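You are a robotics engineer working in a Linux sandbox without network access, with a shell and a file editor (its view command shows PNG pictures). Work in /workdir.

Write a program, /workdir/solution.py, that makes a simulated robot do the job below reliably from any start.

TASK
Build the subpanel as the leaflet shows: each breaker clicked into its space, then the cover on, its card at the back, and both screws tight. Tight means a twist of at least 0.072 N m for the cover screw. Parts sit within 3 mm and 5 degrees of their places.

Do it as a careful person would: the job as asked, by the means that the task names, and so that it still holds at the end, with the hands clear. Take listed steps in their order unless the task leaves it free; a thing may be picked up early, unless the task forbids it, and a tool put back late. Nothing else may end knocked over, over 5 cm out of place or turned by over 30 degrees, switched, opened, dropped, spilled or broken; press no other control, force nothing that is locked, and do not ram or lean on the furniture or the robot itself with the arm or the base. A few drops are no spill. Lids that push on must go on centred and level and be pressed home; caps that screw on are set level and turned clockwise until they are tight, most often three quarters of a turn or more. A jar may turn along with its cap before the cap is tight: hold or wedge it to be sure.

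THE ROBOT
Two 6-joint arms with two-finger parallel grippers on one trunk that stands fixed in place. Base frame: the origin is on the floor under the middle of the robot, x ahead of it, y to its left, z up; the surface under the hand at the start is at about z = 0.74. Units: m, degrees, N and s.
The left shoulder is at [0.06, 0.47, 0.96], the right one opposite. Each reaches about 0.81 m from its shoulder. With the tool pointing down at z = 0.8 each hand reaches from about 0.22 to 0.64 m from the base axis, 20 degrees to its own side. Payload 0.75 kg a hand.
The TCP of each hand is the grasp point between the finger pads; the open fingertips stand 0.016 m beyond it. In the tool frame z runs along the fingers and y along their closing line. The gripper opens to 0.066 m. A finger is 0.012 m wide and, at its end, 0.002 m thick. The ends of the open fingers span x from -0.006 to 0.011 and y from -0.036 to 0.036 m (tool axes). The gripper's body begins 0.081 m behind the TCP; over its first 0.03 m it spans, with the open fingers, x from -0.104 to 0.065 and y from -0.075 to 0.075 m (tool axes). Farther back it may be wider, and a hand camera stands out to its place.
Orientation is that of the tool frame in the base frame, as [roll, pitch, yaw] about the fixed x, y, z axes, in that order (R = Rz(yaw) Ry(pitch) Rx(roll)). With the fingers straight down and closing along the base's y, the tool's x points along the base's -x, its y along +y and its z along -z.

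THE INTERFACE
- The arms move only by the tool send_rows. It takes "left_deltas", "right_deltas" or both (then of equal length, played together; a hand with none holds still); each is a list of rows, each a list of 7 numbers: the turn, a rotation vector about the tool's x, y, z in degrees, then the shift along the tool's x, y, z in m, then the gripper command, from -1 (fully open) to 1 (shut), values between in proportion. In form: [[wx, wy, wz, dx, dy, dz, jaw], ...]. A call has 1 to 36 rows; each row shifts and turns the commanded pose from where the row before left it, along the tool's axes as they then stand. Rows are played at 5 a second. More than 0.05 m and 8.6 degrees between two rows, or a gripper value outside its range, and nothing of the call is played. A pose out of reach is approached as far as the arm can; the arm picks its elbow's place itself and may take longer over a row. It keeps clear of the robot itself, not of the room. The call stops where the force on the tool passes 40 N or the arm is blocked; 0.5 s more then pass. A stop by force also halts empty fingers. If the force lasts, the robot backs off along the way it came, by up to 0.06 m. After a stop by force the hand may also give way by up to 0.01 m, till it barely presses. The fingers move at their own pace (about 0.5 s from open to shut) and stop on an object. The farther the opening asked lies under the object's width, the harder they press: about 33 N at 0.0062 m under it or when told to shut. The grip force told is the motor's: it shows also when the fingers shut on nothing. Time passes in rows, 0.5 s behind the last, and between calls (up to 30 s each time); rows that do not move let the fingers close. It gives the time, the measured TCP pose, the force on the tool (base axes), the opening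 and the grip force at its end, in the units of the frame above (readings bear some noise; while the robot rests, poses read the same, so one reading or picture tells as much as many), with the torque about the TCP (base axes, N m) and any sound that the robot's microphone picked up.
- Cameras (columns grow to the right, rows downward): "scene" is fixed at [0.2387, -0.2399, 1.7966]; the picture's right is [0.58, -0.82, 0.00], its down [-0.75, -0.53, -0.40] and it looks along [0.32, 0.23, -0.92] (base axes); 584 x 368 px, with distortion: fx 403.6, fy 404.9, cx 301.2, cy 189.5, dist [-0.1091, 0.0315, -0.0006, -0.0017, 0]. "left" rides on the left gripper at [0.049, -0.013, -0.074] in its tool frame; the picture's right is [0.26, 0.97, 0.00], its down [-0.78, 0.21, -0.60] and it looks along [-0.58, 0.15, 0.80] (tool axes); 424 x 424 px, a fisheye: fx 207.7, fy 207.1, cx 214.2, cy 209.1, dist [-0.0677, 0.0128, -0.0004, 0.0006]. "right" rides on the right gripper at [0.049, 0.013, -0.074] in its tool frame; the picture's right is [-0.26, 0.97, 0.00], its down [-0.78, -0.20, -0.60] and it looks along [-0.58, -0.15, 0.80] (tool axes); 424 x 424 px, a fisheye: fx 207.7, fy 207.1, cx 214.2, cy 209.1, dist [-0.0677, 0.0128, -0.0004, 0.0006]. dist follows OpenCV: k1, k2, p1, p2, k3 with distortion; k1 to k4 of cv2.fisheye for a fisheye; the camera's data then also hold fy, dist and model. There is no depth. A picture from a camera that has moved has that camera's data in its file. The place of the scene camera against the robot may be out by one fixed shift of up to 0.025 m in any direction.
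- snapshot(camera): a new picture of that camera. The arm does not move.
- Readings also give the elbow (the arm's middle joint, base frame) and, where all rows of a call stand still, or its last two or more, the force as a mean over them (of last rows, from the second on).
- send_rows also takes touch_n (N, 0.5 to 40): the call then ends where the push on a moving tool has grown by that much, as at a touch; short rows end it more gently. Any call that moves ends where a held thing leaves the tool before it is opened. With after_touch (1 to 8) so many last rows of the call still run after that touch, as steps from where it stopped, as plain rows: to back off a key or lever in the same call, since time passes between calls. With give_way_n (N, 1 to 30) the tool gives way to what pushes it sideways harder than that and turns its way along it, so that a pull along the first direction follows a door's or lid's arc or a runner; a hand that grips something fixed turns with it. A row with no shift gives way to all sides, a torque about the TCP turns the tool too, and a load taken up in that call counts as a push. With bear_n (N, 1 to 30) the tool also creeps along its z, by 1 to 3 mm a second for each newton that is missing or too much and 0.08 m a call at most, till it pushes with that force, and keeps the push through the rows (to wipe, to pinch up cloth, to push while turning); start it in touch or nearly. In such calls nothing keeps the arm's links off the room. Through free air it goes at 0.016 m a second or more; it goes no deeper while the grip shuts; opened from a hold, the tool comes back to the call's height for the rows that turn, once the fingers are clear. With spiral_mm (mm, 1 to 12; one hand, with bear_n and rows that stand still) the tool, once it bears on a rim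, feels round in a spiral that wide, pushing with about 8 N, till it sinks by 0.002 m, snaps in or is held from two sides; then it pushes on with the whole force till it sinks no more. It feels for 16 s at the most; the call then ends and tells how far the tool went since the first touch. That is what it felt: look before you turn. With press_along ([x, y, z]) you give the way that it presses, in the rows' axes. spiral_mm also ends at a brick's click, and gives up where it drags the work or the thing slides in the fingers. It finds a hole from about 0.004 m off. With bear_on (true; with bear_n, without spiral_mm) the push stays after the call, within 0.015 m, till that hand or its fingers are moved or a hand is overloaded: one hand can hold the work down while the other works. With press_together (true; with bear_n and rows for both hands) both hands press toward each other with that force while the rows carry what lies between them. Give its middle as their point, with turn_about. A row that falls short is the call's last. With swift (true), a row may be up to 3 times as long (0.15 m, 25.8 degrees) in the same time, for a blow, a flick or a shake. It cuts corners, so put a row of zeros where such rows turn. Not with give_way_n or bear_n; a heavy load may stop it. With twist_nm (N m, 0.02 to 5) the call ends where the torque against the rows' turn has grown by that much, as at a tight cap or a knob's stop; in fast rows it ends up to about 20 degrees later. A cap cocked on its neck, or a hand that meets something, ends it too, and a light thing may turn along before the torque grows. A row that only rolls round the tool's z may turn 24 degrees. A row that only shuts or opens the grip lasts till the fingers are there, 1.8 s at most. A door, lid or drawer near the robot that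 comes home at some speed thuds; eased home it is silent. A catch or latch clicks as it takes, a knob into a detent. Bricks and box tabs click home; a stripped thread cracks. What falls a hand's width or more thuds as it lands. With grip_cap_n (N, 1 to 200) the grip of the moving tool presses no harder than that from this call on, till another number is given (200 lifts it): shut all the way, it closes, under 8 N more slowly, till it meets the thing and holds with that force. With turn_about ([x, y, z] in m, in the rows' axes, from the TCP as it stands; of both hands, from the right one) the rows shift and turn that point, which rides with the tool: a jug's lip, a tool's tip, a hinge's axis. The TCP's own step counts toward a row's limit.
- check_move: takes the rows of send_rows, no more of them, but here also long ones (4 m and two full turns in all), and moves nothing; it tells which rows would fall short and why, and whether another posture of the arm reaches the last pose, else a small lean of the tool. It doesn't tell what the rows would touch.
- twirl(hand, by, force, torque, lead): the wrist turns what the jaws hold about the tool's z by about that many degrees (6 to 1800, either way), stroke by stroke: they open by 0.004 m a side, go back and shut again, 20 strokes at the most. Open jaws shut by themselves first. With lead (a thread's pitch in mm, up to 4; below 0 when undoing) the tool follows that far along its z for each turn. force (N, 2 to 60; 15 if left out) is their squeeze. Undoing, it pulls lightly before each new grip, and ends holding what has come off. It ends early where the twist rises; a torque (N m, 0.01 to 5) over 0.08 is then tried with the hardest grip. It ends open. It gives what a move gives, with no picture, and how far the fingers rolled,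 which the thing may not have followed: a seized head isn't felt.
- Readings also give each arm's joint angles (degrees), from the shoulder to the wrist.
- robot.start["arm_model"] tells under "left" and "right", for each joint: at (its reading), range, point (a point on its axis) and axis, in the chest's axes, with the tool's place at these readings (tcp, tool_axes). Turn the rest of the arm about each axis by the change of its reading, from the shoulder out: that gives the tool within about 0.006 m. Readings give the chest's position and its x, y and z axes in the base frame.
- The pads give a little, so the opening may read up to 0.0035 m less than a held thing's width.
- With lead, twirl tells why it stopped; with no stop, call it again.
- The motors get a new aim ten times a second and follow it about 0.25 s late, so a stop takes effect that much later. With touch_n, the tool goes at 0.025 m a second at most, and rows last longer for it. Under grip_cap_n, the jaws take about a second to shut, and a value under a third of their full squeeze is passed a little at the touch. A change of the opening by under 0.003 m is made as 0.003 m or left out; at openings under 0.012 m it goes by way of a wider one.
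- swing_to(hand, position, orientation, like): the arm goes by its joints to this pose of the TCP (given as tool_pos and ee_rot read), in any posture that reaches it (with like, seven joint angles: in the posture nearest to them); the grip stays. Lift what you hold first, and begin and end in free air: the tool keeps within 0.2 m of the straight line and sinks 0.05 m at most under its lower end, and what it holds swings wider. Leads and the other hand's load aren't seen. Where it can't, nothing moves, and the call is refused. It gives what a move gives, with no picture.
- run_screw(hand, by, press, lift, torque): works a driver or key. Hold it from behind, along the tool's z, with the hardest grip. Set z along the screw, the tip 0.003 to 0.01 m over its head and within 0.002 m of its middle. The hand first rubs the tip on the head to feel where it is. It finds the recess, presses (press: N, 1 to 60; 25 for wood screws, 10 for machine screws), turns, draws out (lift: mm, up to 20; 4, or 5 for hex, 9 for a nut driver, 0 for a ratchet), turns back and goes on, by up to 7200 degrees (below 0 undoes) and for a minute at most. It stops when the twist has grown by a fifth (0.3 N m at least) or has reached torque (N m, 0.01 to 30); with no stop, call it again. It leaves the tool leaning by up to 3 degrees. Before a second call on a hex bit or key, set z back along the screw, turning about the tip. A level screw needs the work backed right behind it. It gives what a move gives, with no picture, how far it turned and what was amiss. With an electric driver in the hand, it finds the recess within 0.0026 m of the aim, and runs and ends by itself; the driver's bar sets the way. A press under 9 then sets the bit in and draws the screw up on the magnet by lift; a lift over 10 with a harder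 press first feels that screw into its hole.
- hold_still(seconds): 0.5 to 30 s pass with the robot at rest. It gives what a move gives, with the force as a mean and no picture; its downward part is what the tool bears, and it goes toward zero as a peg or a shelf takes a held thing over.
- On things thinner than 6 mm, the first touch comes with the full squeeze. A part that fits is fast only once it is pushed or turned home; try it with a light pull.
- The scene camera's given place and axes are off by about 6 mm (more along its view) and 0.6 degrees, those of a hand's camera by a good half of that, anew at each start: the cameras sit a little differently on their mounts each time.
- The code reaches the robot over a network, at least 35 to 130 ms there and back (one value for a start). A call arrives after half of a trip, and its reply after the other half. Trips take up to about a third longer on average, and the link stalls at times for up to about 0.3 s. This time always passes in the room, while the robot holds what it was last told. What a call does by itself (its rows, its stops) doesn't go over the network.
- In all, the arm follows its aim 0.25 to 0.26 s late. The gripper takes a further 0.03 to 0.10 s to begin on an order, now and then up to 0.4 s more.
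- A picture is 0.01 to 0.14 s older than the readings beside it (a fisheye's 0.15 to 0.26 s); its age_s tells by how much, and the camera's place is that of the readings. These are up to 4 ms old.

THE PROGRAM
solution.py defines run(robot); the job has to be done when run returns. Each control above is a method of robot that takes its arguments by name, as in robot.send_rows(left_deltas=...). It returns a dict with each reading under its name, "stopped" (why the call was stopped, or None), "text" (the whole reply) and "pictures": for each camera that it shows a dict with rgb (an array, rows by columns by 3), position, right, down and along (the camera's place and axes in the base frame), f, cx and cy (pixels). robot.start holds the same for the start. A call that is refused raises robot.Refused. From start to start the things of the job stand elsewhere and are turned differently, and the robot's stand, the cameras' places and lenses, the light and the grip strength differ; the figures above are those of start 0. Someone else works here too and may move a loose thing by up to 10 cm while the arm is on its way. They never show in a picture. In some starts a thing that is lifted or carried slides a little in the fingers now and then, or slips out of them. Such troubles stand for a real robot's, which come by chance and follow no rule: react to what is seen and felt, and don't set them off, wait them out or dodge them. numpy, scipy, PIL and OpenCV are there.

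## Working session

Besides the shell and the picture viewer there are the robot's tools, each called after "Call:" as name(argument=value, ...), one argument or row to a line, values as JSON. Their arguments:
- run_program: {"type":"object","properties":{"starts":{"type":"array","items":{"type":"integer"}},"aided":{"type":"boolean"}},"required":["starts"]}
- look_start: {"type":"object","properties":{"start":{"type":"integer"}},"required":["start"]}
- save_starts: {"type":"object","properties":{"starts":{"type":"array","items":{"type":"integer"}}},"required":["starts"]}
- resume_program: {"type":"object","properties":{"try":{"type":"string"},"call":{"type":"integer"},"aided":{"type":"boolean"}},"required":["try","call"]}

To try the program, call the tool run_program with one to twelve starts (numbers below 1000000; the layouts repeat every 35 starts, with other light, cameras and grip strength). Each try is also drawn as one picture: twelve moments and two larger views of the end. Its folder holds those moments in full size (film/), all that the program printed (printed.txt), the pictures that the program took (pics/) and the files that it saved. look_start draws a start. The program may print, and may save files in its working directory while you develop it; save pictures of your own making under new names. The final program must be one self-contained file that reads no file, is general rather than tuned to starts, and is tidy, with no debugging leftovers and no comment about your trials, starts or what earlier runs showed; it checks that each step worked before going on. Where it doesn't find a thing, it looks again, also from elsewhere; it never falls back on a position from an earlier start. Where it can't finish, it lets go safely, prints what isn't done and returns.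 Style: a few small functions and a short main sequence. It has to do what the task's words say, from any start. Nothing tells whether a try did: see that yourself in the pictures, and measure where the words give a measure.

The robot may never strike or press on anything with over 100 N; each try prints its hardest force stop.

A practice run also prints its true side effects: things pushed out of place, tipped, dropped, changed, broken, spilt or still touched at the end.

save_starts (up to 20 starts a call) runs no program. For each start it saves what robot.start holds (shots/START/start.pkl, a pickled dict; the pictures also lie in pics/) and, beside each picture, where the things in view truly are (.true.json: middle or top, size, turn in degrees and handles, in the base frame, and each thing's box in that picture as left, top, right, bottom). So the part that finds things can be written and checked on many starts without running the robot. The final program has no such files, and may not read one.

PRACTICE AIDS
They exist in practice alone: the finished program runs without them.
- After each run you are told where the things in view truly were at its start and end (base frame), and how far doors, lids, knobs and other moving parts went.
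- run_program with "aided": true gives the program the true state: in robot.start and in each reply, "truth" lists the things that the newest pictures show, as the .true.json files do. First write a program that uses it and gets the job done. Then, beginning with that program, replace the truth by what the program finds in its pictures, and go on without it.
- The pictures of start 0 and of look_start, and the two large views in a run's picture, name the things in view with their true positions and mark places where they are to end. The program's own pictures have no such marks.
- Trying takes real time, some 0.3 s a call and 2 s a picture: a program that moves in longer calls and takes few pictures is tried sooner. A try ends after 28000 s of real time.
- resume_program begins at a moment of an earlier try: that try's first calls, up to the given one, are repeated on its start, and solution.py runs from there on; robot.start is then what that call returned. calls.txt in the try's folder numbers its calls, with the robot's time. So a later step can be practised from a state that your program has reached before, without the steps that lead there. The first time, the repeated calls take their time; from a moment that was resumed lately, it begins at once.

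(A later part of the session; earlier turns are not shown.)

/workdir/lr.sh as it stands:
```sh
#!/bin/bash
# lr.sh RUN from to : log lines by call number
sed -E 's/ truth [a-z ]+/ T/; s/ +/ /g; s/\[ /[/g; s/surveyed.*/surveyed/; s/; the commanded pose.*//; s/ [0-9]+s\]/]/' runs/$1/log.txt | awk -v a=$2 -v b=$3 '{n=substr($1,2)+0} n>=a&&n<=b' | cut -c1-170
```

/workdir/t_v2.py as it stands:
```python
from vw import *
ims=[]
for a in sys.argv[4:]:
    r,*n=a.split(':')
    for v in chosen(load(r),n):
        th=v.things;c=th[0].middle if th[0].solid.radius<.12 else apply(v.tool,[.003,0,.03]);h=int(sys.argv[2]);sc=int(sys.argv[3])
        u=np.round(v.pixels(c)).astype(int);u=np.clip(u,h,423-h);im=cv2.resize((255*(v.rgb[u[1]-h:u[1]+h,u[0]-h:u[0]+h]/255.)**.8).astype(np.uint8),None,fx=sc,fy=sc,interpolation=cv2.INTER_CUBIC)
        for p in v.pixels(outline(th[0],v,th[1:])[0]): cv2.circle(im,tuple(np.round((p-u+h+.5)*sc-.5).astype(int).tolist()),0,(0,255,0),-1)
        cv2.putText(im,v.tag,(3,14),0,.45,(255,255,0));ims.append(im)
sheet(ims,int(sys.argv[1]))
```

```bash
cd /workdir; export OMP_NUM_THREADS=1; grep -E "SETBACK|FORCED|CHECKPOINT|shoved|blocked|hunt|!!|Error" runs/046_start39/log.txt | grep -v snap | sed -E 's/ +/ /g; s/truth [a-z ]+/T/; s/ [0-9]+s\]/]/' | awk '{k=$1 $2} k!=p{print} {p=k}' | cut -c1-135 | sed -n 26,34p; ./lr.sh 046_start36 100 226 | grep -v inspect | head -30;  rm v/a.png; python3 t_v2.py 4 95 2 046_start36:50 046_start36:52 046_start43:50 046_start43:52 046_start39:77 046_start39:78 046_start39:122 046_start39:129
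```

```text
[1407] hunt red 0.2765 v142 T[-5.6 -5.9 -2.3] tilt 90
[1430] shoved red [-0.0869 -0.0233] [-2.826 -0.8006 -2.5261 -0.2525 0.2519 0.2187] [ 3.4 3.4 -1.7]
[1521] hunt red 0.3851 v152 T[-4.6 -0.9 -0.4] tilt 90
[1545] shoved red [-0.0433 -0.025 ] [-0.3734 0.0685 0.7117 0.2056 -0.0515 0.0675] [ 4.1 5.7 -1.1]
[1636] hunt red 0.2978 v162 T[-3.9 -4.4 -6.4] tilt 90
[1660] shoved red [-0.0354 -0.0354] [-0.9172 -0.3789 -3.0996 -0.1203 0.3886 -0.0949] [ 2.5 5. -2.3]
[1752] hunt red 0.3025 v172 T[ -1.8 -4.2 -16. ] tilt 90
[1776] shoved red [-0. -0.09] [-4.7648 -3.0931 -5.1389 -0.4704 1.0954 0.0748] [ 4.9 4. -2.2]
[1868] hunt red 0.2428 v182 T[52.6 27.6 0.7] tilt 90
[103] surveyed
[107] confirm blue 0.6953 [-0.9 0.5 -0.5 -0.1 -0.1 -0.2] v6 T[0.8 3.6 -0.1] tilt 90
[110] taken blue 0.0432 [0.6 -0.5 -0.2 0. 0.1 -0.1]
[113] held blue 0.7609 [0.3 -0.7 0.4 0.2 -0.7 -0.2] v7 T[1.8 3.5 1.9] tilt 0
[118] confirm blue 0.282 [-0.2 1.2 0.3 0. 0. 0.2] v8 T[1.2 3.8 1.2] tilt 0
[122] confirm driver 0.4346 [0.8 2. -2.5 -0.5 -0.1 0.7] v9 T[-0.4 0.4 2.3] tilt 0
[125] taken driver 0.0324 [-1.3 -0.1 -0.4 0. 0.4 -0.1]
[128] held driver 0.6559 [-1. -0.7 -6.7 4.8 -1.7 -0.7] v10 T[4. -0.1 8.3] tilt 1
[133] confirm driver 0.344 [-1.8 -5.2 0.2 0.2 -0. 1.1] v11 T[1.8 2.2 -1.5] tilt 22
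[137] confirm box 0.5964 [-1. 0. -1.2 -0.1 -0.1 -0.1] v12 T[1.1 6.2 0.5] tilt 0
[142] drag lead [-0.018 -0.0141 0. ] [14.2 -0.2 -7.6]
[143] confirm box 0.5523 [-1.8 0. -0.2 -0. -0. 0.2] v13 T[0.5 7.1 0.2] tilt 0
[144] drag lead [-0.0171 -0.0098 0. ] [9. 0.6 -14.1]
[145] confirm box 0.5321 [-0.9 5.6 0. -0. -0.1 3.5] v14 T[0.7 7.9 -0.1] tilt 0
[146] drag lead [-0.0195 -0.0093 0. ] [12.5 1.8 -8.8]
[147] confirm box 0.5565 [-0.1 -1.1 0.6 -0. -0.2 -2.6] v15 T[0.9 7.6 -0.7] tilt 0
[148] drag lead [-0.0098 -0.0048 0. ] [3. 10.3 -11.3]
[149] confirm box 0.5047 [1. 4.1 0.7 0. -0.2 2.5] v16 T[1. 6.9 -0.8] tilt 0
[150] drag lead [-0.0007 -0.0009 0. ] [0.7 -1. -13.3]
[151] confirm box 0.4678 [1.8 1.7 0.7 -0.1 -0.3 0.7] v17 T[1.7 7.4 -0.8] tilt 0
[152] drag lead [0.0051 0.0008 0. ] [-0.9 -8.7 -9. ]
[153] confirm box 0.4653 [1.3 0.6 0.7 -0. -0.3 0.1] v18 T[0.9 7.3 -0.7] tilt 0
[154] drag lead [0.0084 0.0015 0. ] [-9.5 6. -6.4]
[155] confirm box 0.4621 [-0.2 -0. 0.6 -0. -0.2 -0. ] v19 T[1.5 7. -0.7] tilt 0
[156] drag lead [0.004 -0.0003 0. ] [-7.9 8. -10.7]
[157] confirm box 0.5046 [-0.7 -3.7 0.7 -0.1 -0.2 -2.4] v20 T[1.2 7.1 -0.7] tilt 0
[161] confirm box 0.5379 [-0.1 0.2 -0.4 0. 0.1 0.1] v21 T[2.1 7. -0.3] tilt 0
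[166] confirm green 0.7397 [-1. -0.1 -0.5 0. 0.2 0.4] v22 T[1.7 5.3 0.1] tilt 90
[170] taken green 0.0597 [1.4 0.7 1.5 0.2 -1. 0. ]
[172] held green 0.8429 [1.3 -0.6 2.5 -0.1 -1. 0.6] v23 T[3.7 4. 0.3] tilt 90
```

View /workdir/v/a.png

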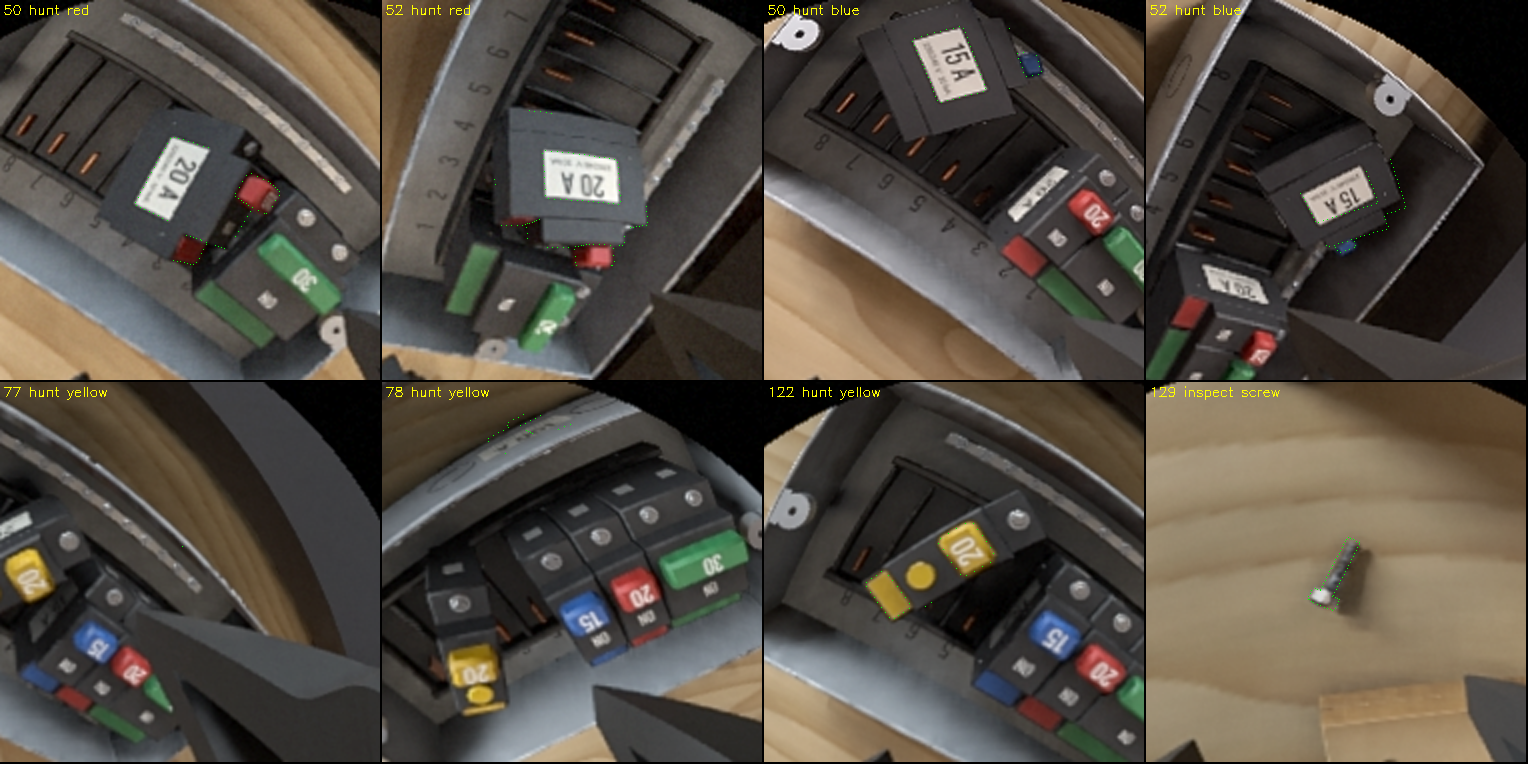

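```bash
cd /workdir && wc -l src/*.py && cat src/a_geom.py src/b_arm.py
```

```text
   194 src/a_geom.py
   166 src/b_arm.py
   113 src/c_calib.py
   152 src/d_shapes.py
    84 src/e_fit.py
   237 src/f_find.py
    92 src/f_hunt.py
   179 src/g_plan.py
   278 src/h_act.py
   185 src/i_arrange.py
    76 src/j_breakers.py
   136 src/k_cover.py
   127 src/l_screws.py
   240 src/m_driver.py
    18 src/n_main.py
     7 src/z_dev.py
  2284 total
import collections
import contextlib
import copy
import functools
import itertools

import cv2
import numpy as np
from scipy.spatial import ConvexHull
from scipy.spatial.transform import Rotation

inv, norm = np.linalg.inv, np.linalg.norm
X, Y, Z = np.eye(3)
BENCH = 0.74
HANDS = ("left", "right")


# ---------------------------------------------------------------- frames

def rot(axis, degrees):
    x, y, z = axis
    c, s = np.cos(np.radians(degrees)), np.sin(np.radians(degrees))
    cross = np.array([[0, -z, y], [z, 0, -x], [-y, x, 0]])
    return np.eye(3) + s * cross + (1 - c) * cross @ cross


def turn(vector):
    """The rotation for a rotation vector in degrees."""
    angle = norm(vector)
    return rot(np.asarray(vector) / angle, angle) if angle > 1e-9 else np.eye(3)


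def rotvec(R):
    return Rotation.from_matrix(R[:3, :3]).as_rotvec(degrees=True)


def frame(R=np.eye(3), p=(0, 0, 0)):
    M = np.eye(4)
    M[:3, :3], M[:3, 3] = R, p
    return M


def shift(x, y, z):
    return frame(p=(x, y, z))


def apply(M, points):
    return np.asarray(points) @ M[:3, :3].T + M[:3, 3]


def unit(v):
    return v / norm(v, axis=-1, keepdims=True)


def wrap(degrees):
    return (degrees + 180) % 360 - 180


def heading(v):
    return np.degrees(np.arctan2(v[1], v[0]))


def gap(A, B):
    """Shift (m) and turn (degrees) that take frame A to frame B, in base axes."""
    return np.r_[B[:3, 3] - A[:3, 3], rotvec(B[:3, :3] @ A[:3, :3].T)]


def lifted(M, height):
    return shift(0, 0, height) @ M


def levelled(M, height):
    return frame(rot(Z, heading(M[:3, 0])), [*M[:2, 3], height])


def nudged(M, step):
    return frame(turn(step[3:]) @ M[:3, :3], M[:3, 3] + step[:3])


# ---------------------------------------------------------------- arm kinematics

SHOULDER = {"left": np.array([0.06, 0.47, 0.96]), "right": np.array([0.06, -0.47, 0.96])}
UPPER, FORE, WRIST = np.array([0.0595, 0, 0.3]), 0.3, 0.1997
DOWN = np.diag([-1.0, 1.0, -1.0])


def links(hand, q):
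    """Elbow, wrist and tool frame for six joint angles."""
    R = rot(Z, q[0]) @ rot(Y, q[1])
    elbow = SHOULDER[hand] + R @ UPPER
    R = R @ rot(Y, q[2])
    wrist = elbow + FORE * R[:, 2]
    R = R @ rot(Z, q[3]) @ rot(Y, q[4]) @ rot(Z, q[5])
    return elbow, wrist, frame(R, wrist + WRIST * R[:, 2])


def forward(hand, q):
    return links(hand, q)[2]


def stretch(hand, M):
    return norm(M[:3, 3] - WRIST * M[:3, 2] - SHOULDER[hand])


def inverse(hand, M):
    """Joint angles for a tool frame, elbow up and wrist bent downward."""
    w = M[:3, 3] - WRIST * M[:3, 2] - SHOULDER[hand]
    upper, offset = norm(UPPER), np.arctan2(UPPER[0], UPPER[2])
    bend = np.arccos(np.clip((w @ w - upper ** 2 - FORE ** 2) / (2 * upper * FORE), -1, 1))
    lift = np.arctan2(norm(w[:2]), w[2]) - np.arctan2(FORE * np.sin(bend), upper + FORE * np.cos(bend))
    q = np.array([heading(w), np.degrees(lift - offset), np.degrees(bend + offset)])
    R = (rot(Z, q[0]) @ rot(Y, q[1] + q[2])).T @ M[:3, :3]
    return np.r_[q, heading(R[:, 2]), np.degrees(np.arccos(np.clip(R[2, 2], -1, 1))),
                 heading([-R[2, 0], R[2, 1]])]


def pointing(hand, p, lean=0, side=0, roll=0):
    """A tool frame at p that points down, leaning away from the shoulder and sideways."""
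    away = heading(np.asarray(p) - SHOULDER[hand])
    return frame(rot(Z, away) @ rot(Y, -lean) @ rot(X, side) @ DOWN @ rot(Z, roll), p)


# ---------------------------------------------------------------- pictures

class View:
    """A hand camera's picture with the camera's frame (x right, y down, z along the view)."""

    def __init__(self, picture, hand, q, opening):
        self.rgb, self.hand, self.q, self.opening = picture["rgb"], hand, q, opening
        self.focal = np.array([picture["f"], picture["fy"]])
        self.centre = np.array([picture["cx"], picture["cy"]])
        self.dist = picture["dist"]
        self.camera = self.tool = None

    def tones(self):
        """The picture's tones, balanced so that its wood looks as usual."""
        wood = self.rgb[wooden(self.rgb)]
        usual = wood[wood.sum(1) >= np.median(wood.sum(1))] if len(wood) > 2000 else [PAINTS["wood"]]
        return tone(self.rgb * (PAINTS["wood"] / np.median(usual, axis=0)))

    def clear(self):
        """Where the picture shows the room and not the hand."""
        rays = self.rays(np.stack(np.meshgrid(*[np.arange(1.5, n, 4) for n in self.rgb.shape[1::-1]]), -1))
        clear = trace(self, rays.reshape(-1, 3), [])[1].reshape(rays.shape[:2]) != HIDDEN
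        return cv2.resize(cv2.erode(clear.astype(np.uint8), np.ones((3, 3))), self.rgb.shape[1::-1])

    def metal(self):
        """How much less warm than the wood around it each pixel is, from 0 to 1."""
        rgb = cv2.GaussianBlur(self.rgb, (0, 0), 0.6).astype(np.float32)
        warmth = (rgb[..., 0] - rgb[..., 2]) / (rgb.sum(-1) + 10)
        usual = cv2.medianBlur(np.uint8(np.clip(warmth * 500, 10, 255)), 41) / 500
        return np.float32(np.clip((0.85 - warmth / usual) / 0.5, 0, 1))

    def bent(self, angle):
        k, a2 = self.dist, angle * angle
        return 1 + a2 * (k[0] + a2 * (k[1] + a2 * (k[2] + a2 * k[3])))

    def pixels(self, points):
        c = (points - self.camera[:3, 3]) @ self.camera[:3, :3]
        r = np.hypot(c[..., 0], c[..., 1]) + 1e-12
        angle = np.arctan2(r, c[..., 2])
        scale = angle * self.bent(np.minimum(angle, 1.5)) / r
        return c[..., :2] * scale[..., None] * self.focal + self.centre

    def rays(self, pixels):
        xy = (pixels - self.centre) / self.focal
        r = angle = norm(xy, axis=-1, keepdims=True) + 1e-12
        for _ in range(8):
            angle = r / self.bent(angle)
        return np.concatenate([xy / r * np.sin(angle), np.cos(angle)], -1) @ self.camera[:3, :3].T

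    def on_plane(self, pixels, height):
        d = self.rays(pixels)
        return self.camera[:3, 3] + d * (height - self.camera[2, 3]) / np.minimum(d[..., 2:], -1e-3)


def camera_frame(picture):
    axes = np.array([picture["right"], picture["down"], picture["along"]]).T
    return frame(Rotation.from_matrix(axes).as_matrix(), picture["position"])


def sample(image, pixels, method=cv2.INTER_LINEAR):
    uv = np.asarray(pixels, np.float32)
    values = cv2.remap(image, uv.reshape(-1, uv.shape[-2] if uv.ndim > 2 else 1, 2), None, method)
    return values.reshape(uv.shape[:-1] + image.shape[2:])


def grid(x0, x1, y0, y1, cell, height=BENCH):
    x, y = np.meshgrid(np.arange(x0, x1, cell), np.arange(y0, y1, cell), indexing="ij")
    return np.stack([x, y, np.full_like(x, height)], -1)



# ---------------------------------------------------------------- arm control

OPEN = 0.066
POSE_WEIGHT = np.array([1000, 1000, 700, 0.5, 0.5, 0.6])
LIFT, ROLL = np.eye(6)[[1, 5]]
JOINT_SETS = np.array(list(itertools.product((0.0, 1.0), repeat=6)))[1:]
COMPLIANCE = np.array([0.3, 0.16, 0.14, 1.0, 1.0, 1.0])
JOINT_JUMP = np.array([0.06, 0.12, 0.14, 0.17, 0.25, 0.2])


def read_pose(reply, hand):
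    angles = Rotation.from_euler("xyz", reply[hand + "_ee_rot"], degrees=True)
    return frame(angles.as_matrix(), reply[hand + "_tool_pos"])


def read_joints(reply, hand):
    return inverse(hand, read_pose(reply, hand))


def lag(hand, q, side, load):
    """How far a joint's command has to lead it, against gravity and friction, when it turns to that side."""
    elbow, wrist, tool = links(hand, q)
    out = rot(Z, q[0])[:, 0]
    masses = np.array([0.3 * SHOULDER[hand] + 0.7 * elbow, 0.45 * elbow + 0.55 * wrist,
                       wrist + 0.075 * tool[:3, 2]]) @ out
    shoulder = np.array([7.5, 7.5, 7.5 + 2 * load]) @ (masses - SHOULDER[hand] @ out)
    forearm = 7.5 * np.sum(masses[1:] - elbow @ out)
    sag = np.array([0, -0.18 * shoulder, -0.12 * forearm, 0, 0, 0])
    return sag + side * np.array([0.2, 0.54 + 0.085 * abs(shoulder), 0.48, 0.26, 0.28, 0.24])


def between(A, B, step=0.01, degrees=3):
    """Frames on the straight way from A to B."""
    way = gap(A, B)
    count = int(max(norm(way[:3]) / step, norm(way[3:]) / degrees)) + 1
    return [nudged(A, way * k / count) for k in range(1, count + 1)]


class Arm:
    """One arm: `tool` is its true tool frame, `q` its joints as read and `command` what its motors were told."""

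    def __init__(self, robot, hand):
        self.robot, self.hand, self.jaw, self.load, self.snaps, self.holding = robot, hand, -1.0, 0.0, 0, None
        self.mount = inv(read_pose(robot.start, hand)) @ camera_frame(robot.start["pictures"][hand])
        self.error, self.bias, self.side = np.zeros(12), np.zeros(6), np.ones(6)
        self.read(robot.start)
        self.command, self.unsure, self.parked, self.blocked = self.q, True, False, []
        self.carried, self.swivelled = (), False

    def read(self, reply):
        self.reply = reply
        self.snaps += "snap" in reply["text"]
        self.q = read_joints(reply, self.hand)
        self.opening = reply[self.hand + "_width"]
        self.force = np.array(reply[self.hand + "_contact_force"])
        self.twist = -read_pose(reply, self.hand)[:3, 2] @ reply[self.hand + "_torque"]

    @property
    def tool(self):
        return forward(self.hand, self.q + self.error[:6])

    def joints_for(self, M):
        return inverse(self.hand, M) - self.error[:6]

    def sync(self):
        """Sets the command outright, after a call that has changed it by an unknown amount."""
        self.command, self.unsure = self.q + lag(self.hand, self.q, self.side, self.load) + self.bias, False
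        M = forward(self.hand, self.command)
        angles = Rotation.from_matrix(M[:3, :3]).as_euler("xyz", degrees=True)
        mirror = [-1, 1, 1, 1, -1, 1, -1] if self.hand == "left" else 1
        with contextlib.suppress(self.robot.Refused):
            self.read(self.robot.swing_to(hand=self.hand, position=M[:3, 3].tolist(), orientation=angles.tolist(),
                                          like=(np.insert(self.command, 2, 0) * mirror).tolist()))

    def send(self, commands, **options):
        """Plays joint commands as rows; False if the call was stopped."""
        rows, last = [], forward(self.hand, self.command)
        for q in commands:
            for M in between(last, forward(self.hand, q), 0.048, 8.4):
                step, last = inv(last) @ M, M
                rows.append((np.r_[rotvec(step), step[:3, 3], self.jaw].tolist(), M))
        for first in range(0, len(rows), 36):
            steps, frames = zip(*rows[first:first + 36])
            try:
                self.read(self.robot.send_rows(**{self.hand + "_deltas": list(steps)}, **options))
            except self.robot.Refused as refusal:
                log("REFUSED", refusal)
                return False
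            self.command = inverse(self.hand, frames[-1])
            if self.reply["stopped"] or "out of reach" in self.reply["text"]:
                self.command = self.q + lag(self.hand, self.q, self.side, self.load) + self.bias
                self.unsure = True
                return False
        return True

    def follow(self, path, extra=0.0, free=True, **options):
        """Takes the joints along a path. In free air it also learns what is left of their lag."""
        commands, at, run = [self.command], self.q.copy(), np.zeros(6)
        for q in path:
            moving = abs(q - at) > 0.04
            side = np.where(moving, np.sign(q - at), self.side)
            run = run * (side == self.side) + moving * abs(q - at)
            at, self.side = np.where(moving, q, at), side
            commands.append(np.where(moving, q + lag(self.hand, q, side, self.load) + self.bias + extra, commands[-1]))
        done = self.send(commands[1:] + commands[-1:] * 2, **options)
        if done and free:
            self.bias += np.where(run > 0.5, 0.45, 0) * np.clip(at - self.q, -1, 1)
        return done

    def line(self, M, step=0.01, **options):
        """Goes straight to a tool frame. A long roll comes first, since its shorter way may lead past the wrist's end."""
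        spin = self.joints_for(M)[5] - self.q[5]
        if abs(spin) > 120:
            self.follow([self.q + ROLL * angle for angle in np.linspace(0, spin, 9)[1:]])
        return self.follow([self.joints_for(F) for F in between(self.tool, M, step, 300 * step)], **options)

    def jacobian(self, point=np.eye(4)):
        """The shift (m) and turn of a point on the tool for a degree of each joint."""
        moved = [forward(self.hand, self.q + self.error[:6] + step) for step in np.eye(6) * 0.01]
        return np.array([gap(self.tool @ point, M @ point) for M in moved]).T * 100

    def press(self, path, force):
        """Aims at tool frames one after the other while it leans on with a force."""
        torque, commands, last = np.degrees(force @ self.jacobian()[:3]), [], self.q
        for M in path:
            q = self.joints_for(M)
            side = np.where(abs(q - last) > 0.1, np.sign(q - last), np.clip(torque, -1, 1))
            commands.append(q + lag(self.hand, q, side, self.load) + self.bias + COMPLIANCE * torque)
            last = q
        return self.send(commands + commands[-1:] * 2)

    def settle(self, M, within=0.8, tries=8, point=np.eye(4), weight=np.diag(POSE_WEIGHT), sets=JOINT_SETS):
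        """Brings the tool to within so many mm of a frame, turning as few of the sticky joints as will do."""
        extra = np.zeros(6)
        for _ in range(tries):
            miss = weight @ gap(self.tool @ point, M @ point)
            if norm(miss[:2]) < within and abs(miss[2]) < 1.5 * within and norm(miss[3:]) < max(0.8, within / 2):
                break
            J = weight @ self.jacobian(point)
            steps = np.linalg.pinv(J * sets[:, None, :]) @ miss
            cost = ((steps @ J.T - miss) ** 2).sum(1) + sets @ (JOINT_JUMP * norm(J, axis=0)) ** 2
            goal = self.q + steps[cost.argmin()]
            self.follow([goal], extra, free=False)
            extra += 0.6 * (goal - self.q) * sets[cost.argmin()]
        return norm(gap(self.tool, M)[:3]) * 1000

    def grip(self, opening, **options):
        self.jaw = 1 - 2 * opening / OPEN
        self.send([self.command] * 2, **options)
        return self.opening

    def picture(self):
        return self.robot.snapshot(camera=self.hand)["pictures"][self.hand]

    def view(self, picture):
        view = View(picture, self.hand, inverse(self.hand, camera_frame(picture) @ inv(self.mount)), self.opening)
        posed(view, self.mount, self.error)
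        return view

    def rest(self):
        self.send([self.command] * 3)

    def look(self):
        return self.view(self.picture())
```

```bash
cd /workdir && cat src/l_screws.py src/m_driver.py src/n_main.py
```

```text
# ---------------------------------------------------------------- the screws

NARROW = 0.016
TAPS = np.array([(0, 0), (0.8, 0), (-0.8, 0), (0, 0.9), (0, -0.9), (1.6, 0), (-1.6, 0), (1, 1.5), (-1, -1.5), (-1, 1.5), (1, -1.5)]) / 1000


def hole(side):
    """Where in the box a screw's hole meets the cover's face."""
    return LID @ shift(0, side * BOSS / 1000, SHEET / 1000)


def over_hole(shop, grip, side):
    """A screw's frame in the box, tip on the cover's face, that gives the right hand the most room with this grip."""
    arm, box, options = shop.right, shop.one("box"), []
    for yaw in range(0, 360, 5):
        M = box.pose @ hole(side) @ frame(rot(Z, yaw)) @ grip.frame
        if reaches(arm, lifted(M, 0.02), 5) and reaches(arm, lifted(M, -0.01), 5):
            room = hand_at(lifted(M, -0.009), NARROW).room(shop.named("box", "stand", "leaflet"), 0.002)
            options.append((-room, strain(arm, M), yaw))
    if not options or min(options)[0] > 0.002:
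        raise Setback("the hand does not reach the screw hole")
    log("facing", min(options), arm.joints_for(box.pose @ hole(side) @ frame(rot(Z, min(options)[2])) @ grip.frame))
    return hole(side) @ frame(rot(Z, min(options)[2]))


def screw_grip(shop, screw, others, margin=0.003):
    """A grip from which the right hand's camera looks along the screw, or None."""
    grips = [grip for grip in (grips_for(screw) if upright(screw) else screw_grips(43))[1::2]
             if reaches(shop.right, screw.pose @ grip.frame, 1000 * margin) and can_grip(shop.right, screw, grip, others, margin)]
    return min(grips, key=lambda grip: strain(shop.right, screw.pose @ grip.frame), default=None)


def fetch_screw(shop):
    """A screw that lies fit to be taken, with the grip for it."""
    for _ in range(6):
        screws = shop.named("screw")
        for screw in screws:
            grip = screw_grip(shop, screw, shop.others(screw))
            if grip:
                return screw, grip
        if not (any(move(shop, screw, [None], screw_grip, home={"left": (0.5, 0), "right": (0.46, -0.42)}) for screw in screws)
                or any(make_room(shop, screw) for screw in screws) or any(shove(shop, screw) for screw in screws)):
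            break
    raise Setback("no screw can be taken")


def tap_in(arm, M):
    """Lowers a held screw on its hole and sweeps its tip about while it sinks; tells whether it went in."""
    def depth():
        return M[2, 3] - arm.tool[2, 3]
    arm.line(lifted(M, 0.002), 0.002, free=False)
    arm.settle(lifted(M, 0.002), 0.5, 3)
    log("hover", gap(M, arm.tool) * [1000, 1000, 1000, 1, 1, 1], arm.force)
    for aim in (0.002, 0.004, 0.006, 0.008):
        arm.line(lifted(M, -aim), 0.001, free=False)
        if depth() < aim - 0.001:
            arm.send([arm.command + [0, 0, 0, 0, 0, 4 * np.sin(np.radians(angle))] for angle in range(30, 361, 30)])
        log("  tap", aim, gap(M, arm.tool) * [1000, 1000, 1000, 1, 1, 1], arm.force)
        if depth() < aim - 0.0025:
            break
    return depth() > 0.0055


def enter_screw(shop, side):
    arm, box, (screw, grip) = shop.right, shop.one("box"), fetch_screw(shop)
    grip = take(shop, arm, screw, grip)
    place = over_hole(shop, grip, side) @ grip.frame
    travel(shop, arm, lifted(box.pose @ place, 0.02), [(screw, grip)])
    for height in (0.008, 0.004):
        sight_in(shop, arm, screw, grip)
        advance(arm, lifted(box.pose @ place, height), 0.004)
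    onward = unit((box.pose @ place)[:3, 2] * [1, 1, 0])
    for along, across in TAPS:
        M = shift(*along * onward + across * np.cross(Z, onward)) @ box.pose @ place
        if tap_in(arm, M):
            let_go(arm, grip._replace(opening=NARROW))
            note(shop, arm.look(), screw.at(box.pose @ hole(side) @ shift(0, 0, -0.011)), "entered")
            shop.screws[side] = "entered"
            shop.use_up(screw)
            return checkpoint(shop, f"in{side}")
        arm.line(lifted(arm.tool, M[2, 3] + 0.004 - arm.tool[2, 3]), 0.002, free=False)
        sight_in(shop, arm, screw, grip)
    raise Setback("the screw does not find its hole")


def twirl(arm, M):
    """Pinches a screw's head and turns it clockwise; gives the angle and whether it met resistance."""
    if norm(gap(arm.tool, M)[:2]) > 0.003:
        arm.line(lifted(M, 0.012))
    arm.line(M, 0.004)
    arm.settle(M, 0.8, 4)
    a = gap(M, arm.tool)[:3] * 1000
    start, pinched = arm.q[5], abs(arm.grip(0) - 0.0075) < 0.002
    w = arm.opening
    free = pinched and arm.send([arm.command + ROLL * angle for angle in range(50, 301, 50)], twist_nm=0.09)
    angle = arm.q[5] - start
    log("twirl", a.round(1), w, round(angle), free, (gap(M, arm.tool)[:3] * 1000).round(1), round(arm.twist, 2), (arm.reply["stopped"] or "")[30:60])
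    arm.grip(NARROW)
    if not free:
        arm.line(lifted(arm.tool, 0.012), 0.004, free=False)
    arm.follow([arm.q - ROLL * back for back in np.linspace(0, angle, 8)[1:]])
    return angle, not free


def run_down(shop, side):
    """Runs an entered screw down with the fingertips till its head meets the cover."""
    arm, box, turned, stops = shop.right, shop.one("box"), 0, 0

    def over(height):
        return pointing(arm.hand, (box.pose @ hole(side))[:3, 3] + (0.0175 + height) * Z, roll=-150)
    arm.grip(NARROW)
    travel(shop, arm, over(0.03))
    confirm(shop, arm.look(), box)
    advance(arm, over(0.014))
    arm.settle(over(0.014), 1, 3)
    while turned < 2700 and stops < (2 if turned > 1900 else 4):
        confirm(shop, arm.look(), box)
        angle, stopped = twirl(arm, over(0))
        turned, stops = turned + angle, stops + stopped
    arm.line(over(0.04))
    note(shop, arm.look(), Thing("screw", SCREW, box.pose @ hole(side) @ shift(0, 0, -0.0185)), "run down", turned)
    shop.screws[side] = "down" if turned > 20 else "loose"
    if shop.screws[side] == "loose":
        shop.kit.append(Thing("screw", SCREW, np.eye(4)))
        raise Setback("a screw is not in its hole")


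# ---------------------------------------------------------------- the screwdriver

POINT = -0.102 * Z
PADS = shift(0.005, 0, 0.004)
DRIVING_Y = -0.185
STROKE = 170
BEARING = 7
TIGHT = 0.22
AIMS = np.array([(0, 0), (0, 0), (0, 2), (0, -2), (2, 0), (-2, 0)]) / 1000


def push_box(shop):
    """Pushes the closed box along by its left wall, till the right hand reaches both screws with the driver."""
    arm = shop.left
    for _ in range(4):
        box = shop.one("box")
        way = shift(0, DRIVING_Y - box.pose[1, 3], 0)
        if way[1, 3] > -0.025:
            return
        grip = min(pinches((0, 138.5, 35), rot(X, -50) @ -Z, X, 0, 66), key=lambda grip: strain(arm, box.pose @ grip.frame))
        clear_away(shop, [zone([box, box.at(box.pose @ way @ way), hand_at(backed(box.pose @ grip.frame, 0.035), OPEN)])])
        arm.grip(OPEN)
        travel(shop, arm, backed(box.pose @ grip.frame, 0.035))
        arm.line(box.pose @ way @ grip.frame, 0.006, free=False)
        log("pushed", gap(box.pose @ way @ grip.frame, arm.tool) * [1000, 1000, 1000, 1, 1, 1], arm.force)
        box.pose = box.pose @ shift(0, apply(inv(box.pose @ grip.frame), arm.tool[:3, 3]) @ grip.frame[1, :3], 0)
        arm.line(backed(arm.tool, 0.04), free=False)
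        travel(shop, shop.right, next(vantages(shop.right, apply(box.pose, (0, 0, 0.07)), 0.22, shop.things)))
        confirm(shop, shop.right.look(), box, SEEN_BEFORE * 2, AROUND)
    raise Setback("the box cannot be pushed along")


def driver_grip(shop, driver, others, margin=0.003):
    """A grip on the handle in which the right hand leans toward the driver's point, or None."""
    grips = [grip for tilt in (45, 35, 25) for toward in [rot(Y, -tilt) @ -X] for grip in sorted(
        pinches(63 * Z + 9 * toward, toward, Y, 32, 14), key=lambda grip: strain(shop.right, driver.pose @ grip.frame))]
    return next((grip for grip in grips if reaches(shop.right, driver.pose @ grip.frame, 1000 * margin)
                 and can_grip(shop.right, driver, grip, others, margin)), None)


def fetch_driver(shop):
    for _ in range(4):
        driver = shop.one("driver")
        grip = driver_grip(shop, driver, shop.others(driver))
        if grip:
            return driver, grip
        if not (move(shop, driver, [X], driver_grip, home={"left": (0.5, 0), "right": (0.45, -0.5)})
                or make_room(shop, driver) or shove(shop, driver)):
            break
    raise Setback("the screwdriver cannot be taken")


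def swivelled(grip, degrees):
    """The grip once the thing has turned about the fingers' closing line."""
    return grip._replace(frame=grip.frame @ PADS @ frame(rot(Y, -degrees)) @ inv(PADS))


def point_at(place, R, grip):
    """The tool frame, turned by R, that has the held driver's point at a place."""
    return frame(R, place - R @ apply(inv(grip.frame), POINT))


def straighten(shop, driver, grip):
    """Swivels the held driver against the box's end wall till its point is on the hand's axis; gives the new grip."""
    arm, box, (x, _, z) = shop.right, shop.one("box"), apply(inv(grip.frame), POINT)
    R, wall = box.pose[:3, :3] @ rot(Z, -90 * np.sign(x)) @ DOWN, apply(box.pose, (0, -0.141, 0.045))
    grips = [swivelled(grip, angle) for angle in np.linspace(0, -heading((z, x)), int(abs(x) / 0.005) + 2)]
    travel(shop, arm, point_at(wall - 0.025 * box.pose[:3, 1], R, grip), [(driver, grip)])
    check_hold(arm, driver, grip)
    arm.carried, arm.swivelled = [(driver, grips[-1])], True
    path = between(arm.tool, point_at(wall, R, grip), 0.005) + [point_at(wall, R, grip) for grip in grips]
    arm.follow([arm.joints_for(M) for M in path], free=False)
    arm.line(shift(*-0.04 * box.pose[:3, 1]) @ arm.tool, free=False)
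    return grips[-1]


def black_point(view, guess):
    """Where, level with a guess, the driver's black point shows against the bench."""
    places = guess + grid(-0.025, 0.025, -0.025, 0.025, 0.0004, 0).reshape(-1, 3)
    side, light = unit(np.cross(Z, guess - view.camera[:3, 3])), view.tones[..., 0].copy()

    def shade(across, heights):
        offsets = [(a * side + z * Z) / 1000 for a, z in itertools.product(across, heights)]
        return sample(light, view.pixels(places[:, None] + offsets)).mean(1)
    contrast = np.min([shade([0], (-5, -7)), shade([5], (0, 4)), shade([-5], (0, 4))], axis=0) - shade((-1, 0, 1), (1, 3, 5))
    near = norm(places - places[contrast.argmax()], axis=1) < 0.005
    return np.average(places[near], axis=0, weights=np.maximum(contrast[near] - 0.7 * contrast.max(), 1e-9))


def watch_point(shop, driver, grip, spot):
    """The circle that the left camera sees the driver's point run as the wrist rolls: its radius and its height."""
    arm, length = shop.right, apply(inv(grip.frame), POINT)[2]
    shown = [pointing("right", spot + length * Z, roll=roll) for roll in (135, 45, -45, -135)]
    around = shop.others(driver) + [hand_at(M, arm.opening) for M in shown]
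    M = next((M for M in vantages(shop.left, spot + 0.02 * Z, 0.15, around) if hand_at(M, OPEN).middle[1] > spot[1] + 0.06), None)
    if M is None:
        return None
    travel(shop, shop.left, M)
    shop.left.parked = True
    travel(shop, arm, shown[0], [(driver, grip)])
    turns, offsets = [], []
    for M in shown:
        arm.line(M, 0.027)
        arm.rest()
        check_hold(arm, driver, grip)
        axis, view = apply(arm.tool, length * Z), shop.left.look()
        turns += list(np.c_[arm.tool[:2, :2], np.eye(2)])
        offsets += list((black_point(view, axis) - axis)[:2])
        note(shop, view, driver.at(arm.tool @ inv(grip.frame)), "side")
    park(shop, arm)
    park(shop, shop.left)
    circle, sight_line = np.linalg.lstsq(turns, offsets, rcond=None)[0], axis - view.camera[:3, 3]
    longer = circle[2:] @ sight_line[:2] * sight_line[2] / (sight_line[:2] @ sight_line[:2])
    log("circle", circle * 1000, (turns @ circle - offsets) * 1000, "length", length * 1000, longer * 1000, sight_line, arm.opening)
    return np.r_[circle[:2], length + longer] if abs(turns @ circle - offsets).max() < 0.002 else None


def find_point(shop, driver, grip):
    """The grip on the driver, with its point measured and near the hand's axis."""
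    for x, y in ((0.16, 0.03), (0.17, -0.01), (0.15, 0.06)) * 2:
        if abs(apply(inv(grip.frame), POINT)[0]) > 0.012:
            grip = straighten(shop, driver, grip)
        before, point = apply(inv(grip.frame), POINT), watch_point(shop, driver, grip, apply(shop.one("box").pose, (x, y, 0.035)))
        if point is not None:
            R = Rotation.align_vectors([PADS[:3, 3] - point], [Z])[0].as_matrix()
            grip = grip._replace(frame=shift(*POINT) @ inv(frame(R, point)))
            if abs(point[0]) < 0.012 and abs(point - before)[2] < 0.006:
                return grip
    raise Setback("the screwdriver's point is not seen")


class Driving:
    """The held driver upright over a screw. Only the shoulder raises and lowers it, so that its point keeps its way."""

    def __init__(self, shop, driver, grip, side):
        self.arm, self.driver, self.grip, self.slack, self.touched = shop.right, driver, grip, np.zeros(6), False
        self.point, self.head = inv(grip.frame) @ shift(*POINT), shop.one("box").pose @ hole(side)
        self.yaw = min(range(0, 360, 3), key=lambda yaw: abs(self.arm.joints_for(self.over(0.02, yaw=yaw))[5] + STROKE / 2))
        travel(shop, self.arm, self.over(0.03, yaw=self.yaw), [(driver, grip)])
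        driver.pose = self.arm.tool @ inv(grip.frame)
        confirm(shop, self.arm.look(), shop.one("box"))
        self.head = shop.one("box").pose @ hole(side) @ shift(0, 0, 0.003)

    def over(self, height, offset=(0, 0), yaw=0):
        return self.head @ frame(rot(Z, yaw), (*offset, height)) @ inv(self.point)

    @property
    def height(self):
        return (self.arm.tool @ self.point)[2, 3] - self.head[2, 3]

    def dip(self, height, slack=0.0):
        """Takes the point to a height over the head; gives by how much the shoulder fell short."""
        goal = self.arm.q + LIFT * (height - self.height) / self.arm.jacobian(self.point)[2, 1]
        self.arm.follow(np.linspace(self.arm.q, goal, 3)[1:], slack, free=False)
        return slack + LIFT * (goal - self.arm.q)

    def aim(self, offset):
        """Sets the point on a way that the shoulder alone will take down to the head."""
        arm, M = self.arm, self.over(0, offset, self.yaw)
        way = arm.jacobian(self.point)[:3, 1]
        arm.line(shift(*0.028 * way / way[2]) @ M, 0.006)
        self.slack = self.dip(0.008 if self.touched else 0.012, self.dip(0.018))
        weight = np.diag([1000, 1000, 0, 0.3, 0.3, 0.1])
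        weight[:2, 2] = -1000 * way[:2] / way[2]
        arm.settle(M, 0.6, 8, self.point, weight, JOINT_SETS[JOINT_SETS[:, 1] == 0])
        log("aimed", np.multiply(offset, 1000), (weight @ gap(M @ self.point, arm.tool @ self.point)).round(1), round(self.height * 1000, 1), self.slack[1].round(2))

    def bear(self, angle, place=None):
        """Bears down while it turns the driver clockwise with its point kept at a place."""
        arm, J = self.arm, self.arm.jacobian(self.point)
        path = np.linspace(arm.q, arm.q + ROLL * angle, int(abs(angle) / 8) + 2)[1:]
        path[:, 1] -= COMPLIANCE[1] * BEARING * np.degrees(J[2, 1])
        for q in path if angle else ():
            M = forward(arm.hand, q * (1 - LIFT) + arm.q * LIFT + arm.error[:6]) @ self.point
            q[[0, 4]] += np.linalg.solve(J[:2, [0, 4]], place - M[:2, 3])
        arm.follow(path, self.slack, free=False)
        check_hold(arm, self.driver, self.grip)

    def tighten(self, offset):
        """Sets the point on the head, turns it and draws it out; tells whether the screw got tight."""
        arm, heights, twists = self.arm, [1, 1], [0, 0]
        self.aim(offset)
        while len(heights) < 12 and -0.012 < self.height < heights[-2] - 0.0008:
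            heights.append(self.height)
            self.bear(0)
        start, place, T = arm.q[5], (arm.tool @ self.point)[:2, 3], []
        log("  set", (np.array(heights[2:] + [self.height]) * 1000).round(1), ((place - self.head[:2, 3]) * 1000).round(1), arm.force)
        self.head, self.touched = lifted(self.head, max(self.height, 0) if self.touched else self.height), True
        while arm.q[5] - start < STROKE + 40 * (twists[-1] > 0.08) and min(twists[-2:]) < TIGHT:
            self.bear(25 if twists[-1] < 0.08 else 5, place)
            twists.append(arm.twist)
            T.append(f"{arm.q[5] - start:.0f}:{arm.twist:.2f}/{self.height * 1000:.1f}")
        for _ in range(5):
            if arm.twist > 0.09:
                self.bear(-2.5, place)
        log("  turn", *T, "unwound", round(arm.q[5] - start), round(arm.twist, 2), arm.opening, arm.force, (((arm.tool @ self.point)[:2, 3] - place) * 1000).round(1))
        self.dip(0.02)
        return min(twists[-2:]) > TIGHT


def lay_down(shop, arm, driver, grip, place):
    """Sets the swivelled driver's point on the bench and lowers the hand till the grip is as it was at first."""
    M, side, now = place.pose @ grip.frame, np.sign(apply(inv(grip.frame), POINT)[0]), arm.carried[0][1]
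    spot = apply(place.pose, POINT) * [1, 1, 0] + BENCH * Z
    path = [point_at(spot, M[:3, :3], swivelled(now, side * angle)) for angle in range(-6, 90, 2)]
    path = [F for F in path if F[2, 3] > M[2, 3] + 0.001]
    travel(shop, arm, lifted(path[0], 0.02), arm.carried)
    arm.follow([arm.joints_for(F) for F in between(arm.tool, path[0], 0.005) + path], free=False)
    log("laid", gap(path[-1], arm.tool) * [1000, 1000, 1000, 1, 1, 1], arm.force)
    let_go(arm, grip)
    driver.pose = place.pose
    confirm(shop, arm.look(), driver, 2 * SEEN_BEFORE, AROUND)


def tighten_screws(shop):
    driver, grip = fetch_driver(shop)
    take(shop, shop.right, driver, grip)
    for side in (1, -1) * 3:
        if shop.screws[side] != "tight":
            grip = find_point(shop, driver, grip)
            work = Driving(shop, driver, grip, side)
            if any(work.tighten(offset) for offset in AIMS):
                shop.screws[side] = "tight"
    set_down(shop)
    if set(shop.screws.values()) != {"tight"}:
        raise Setback("a screw does not get tight")


def screw_cover(shop):
    for side in shop.screws:
        if shop.screws[side] == "loose":
            enter_screw(shop, side)
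    push_box(shop)
    for side in shop.screws:
        if shop.screws[side] == "entered":
            run_down(shop, side)
    checkpoint(shop, "down")
    tighten_screws(shop)


# ---------------------------------------------------------------- the job

KIT = ("box", "cover", "leaflet", "driver", "screw", "screw", *[colour for colour, _ in ORDER])
STEPS = [*[(f"the {colour} breaker at space {int(space)}", insert_breaker, colour, space) for colour, space in ORDER],
         ("the cover", put_cover_on), ("the screws", screw_cover)]


def run(robot):
    shop = Workshop(robot, KIT)
    for number, (_, step, *arguments) in enumerate(STEPS):
        if not persist(shop, step, *arguments):
            print("not done:", ", ".join(what for what, *_ in STEPS[number:]))
            break
        checkpoint(shop, number)
    for arm in shop.arms:
        park(shop, arm)
```

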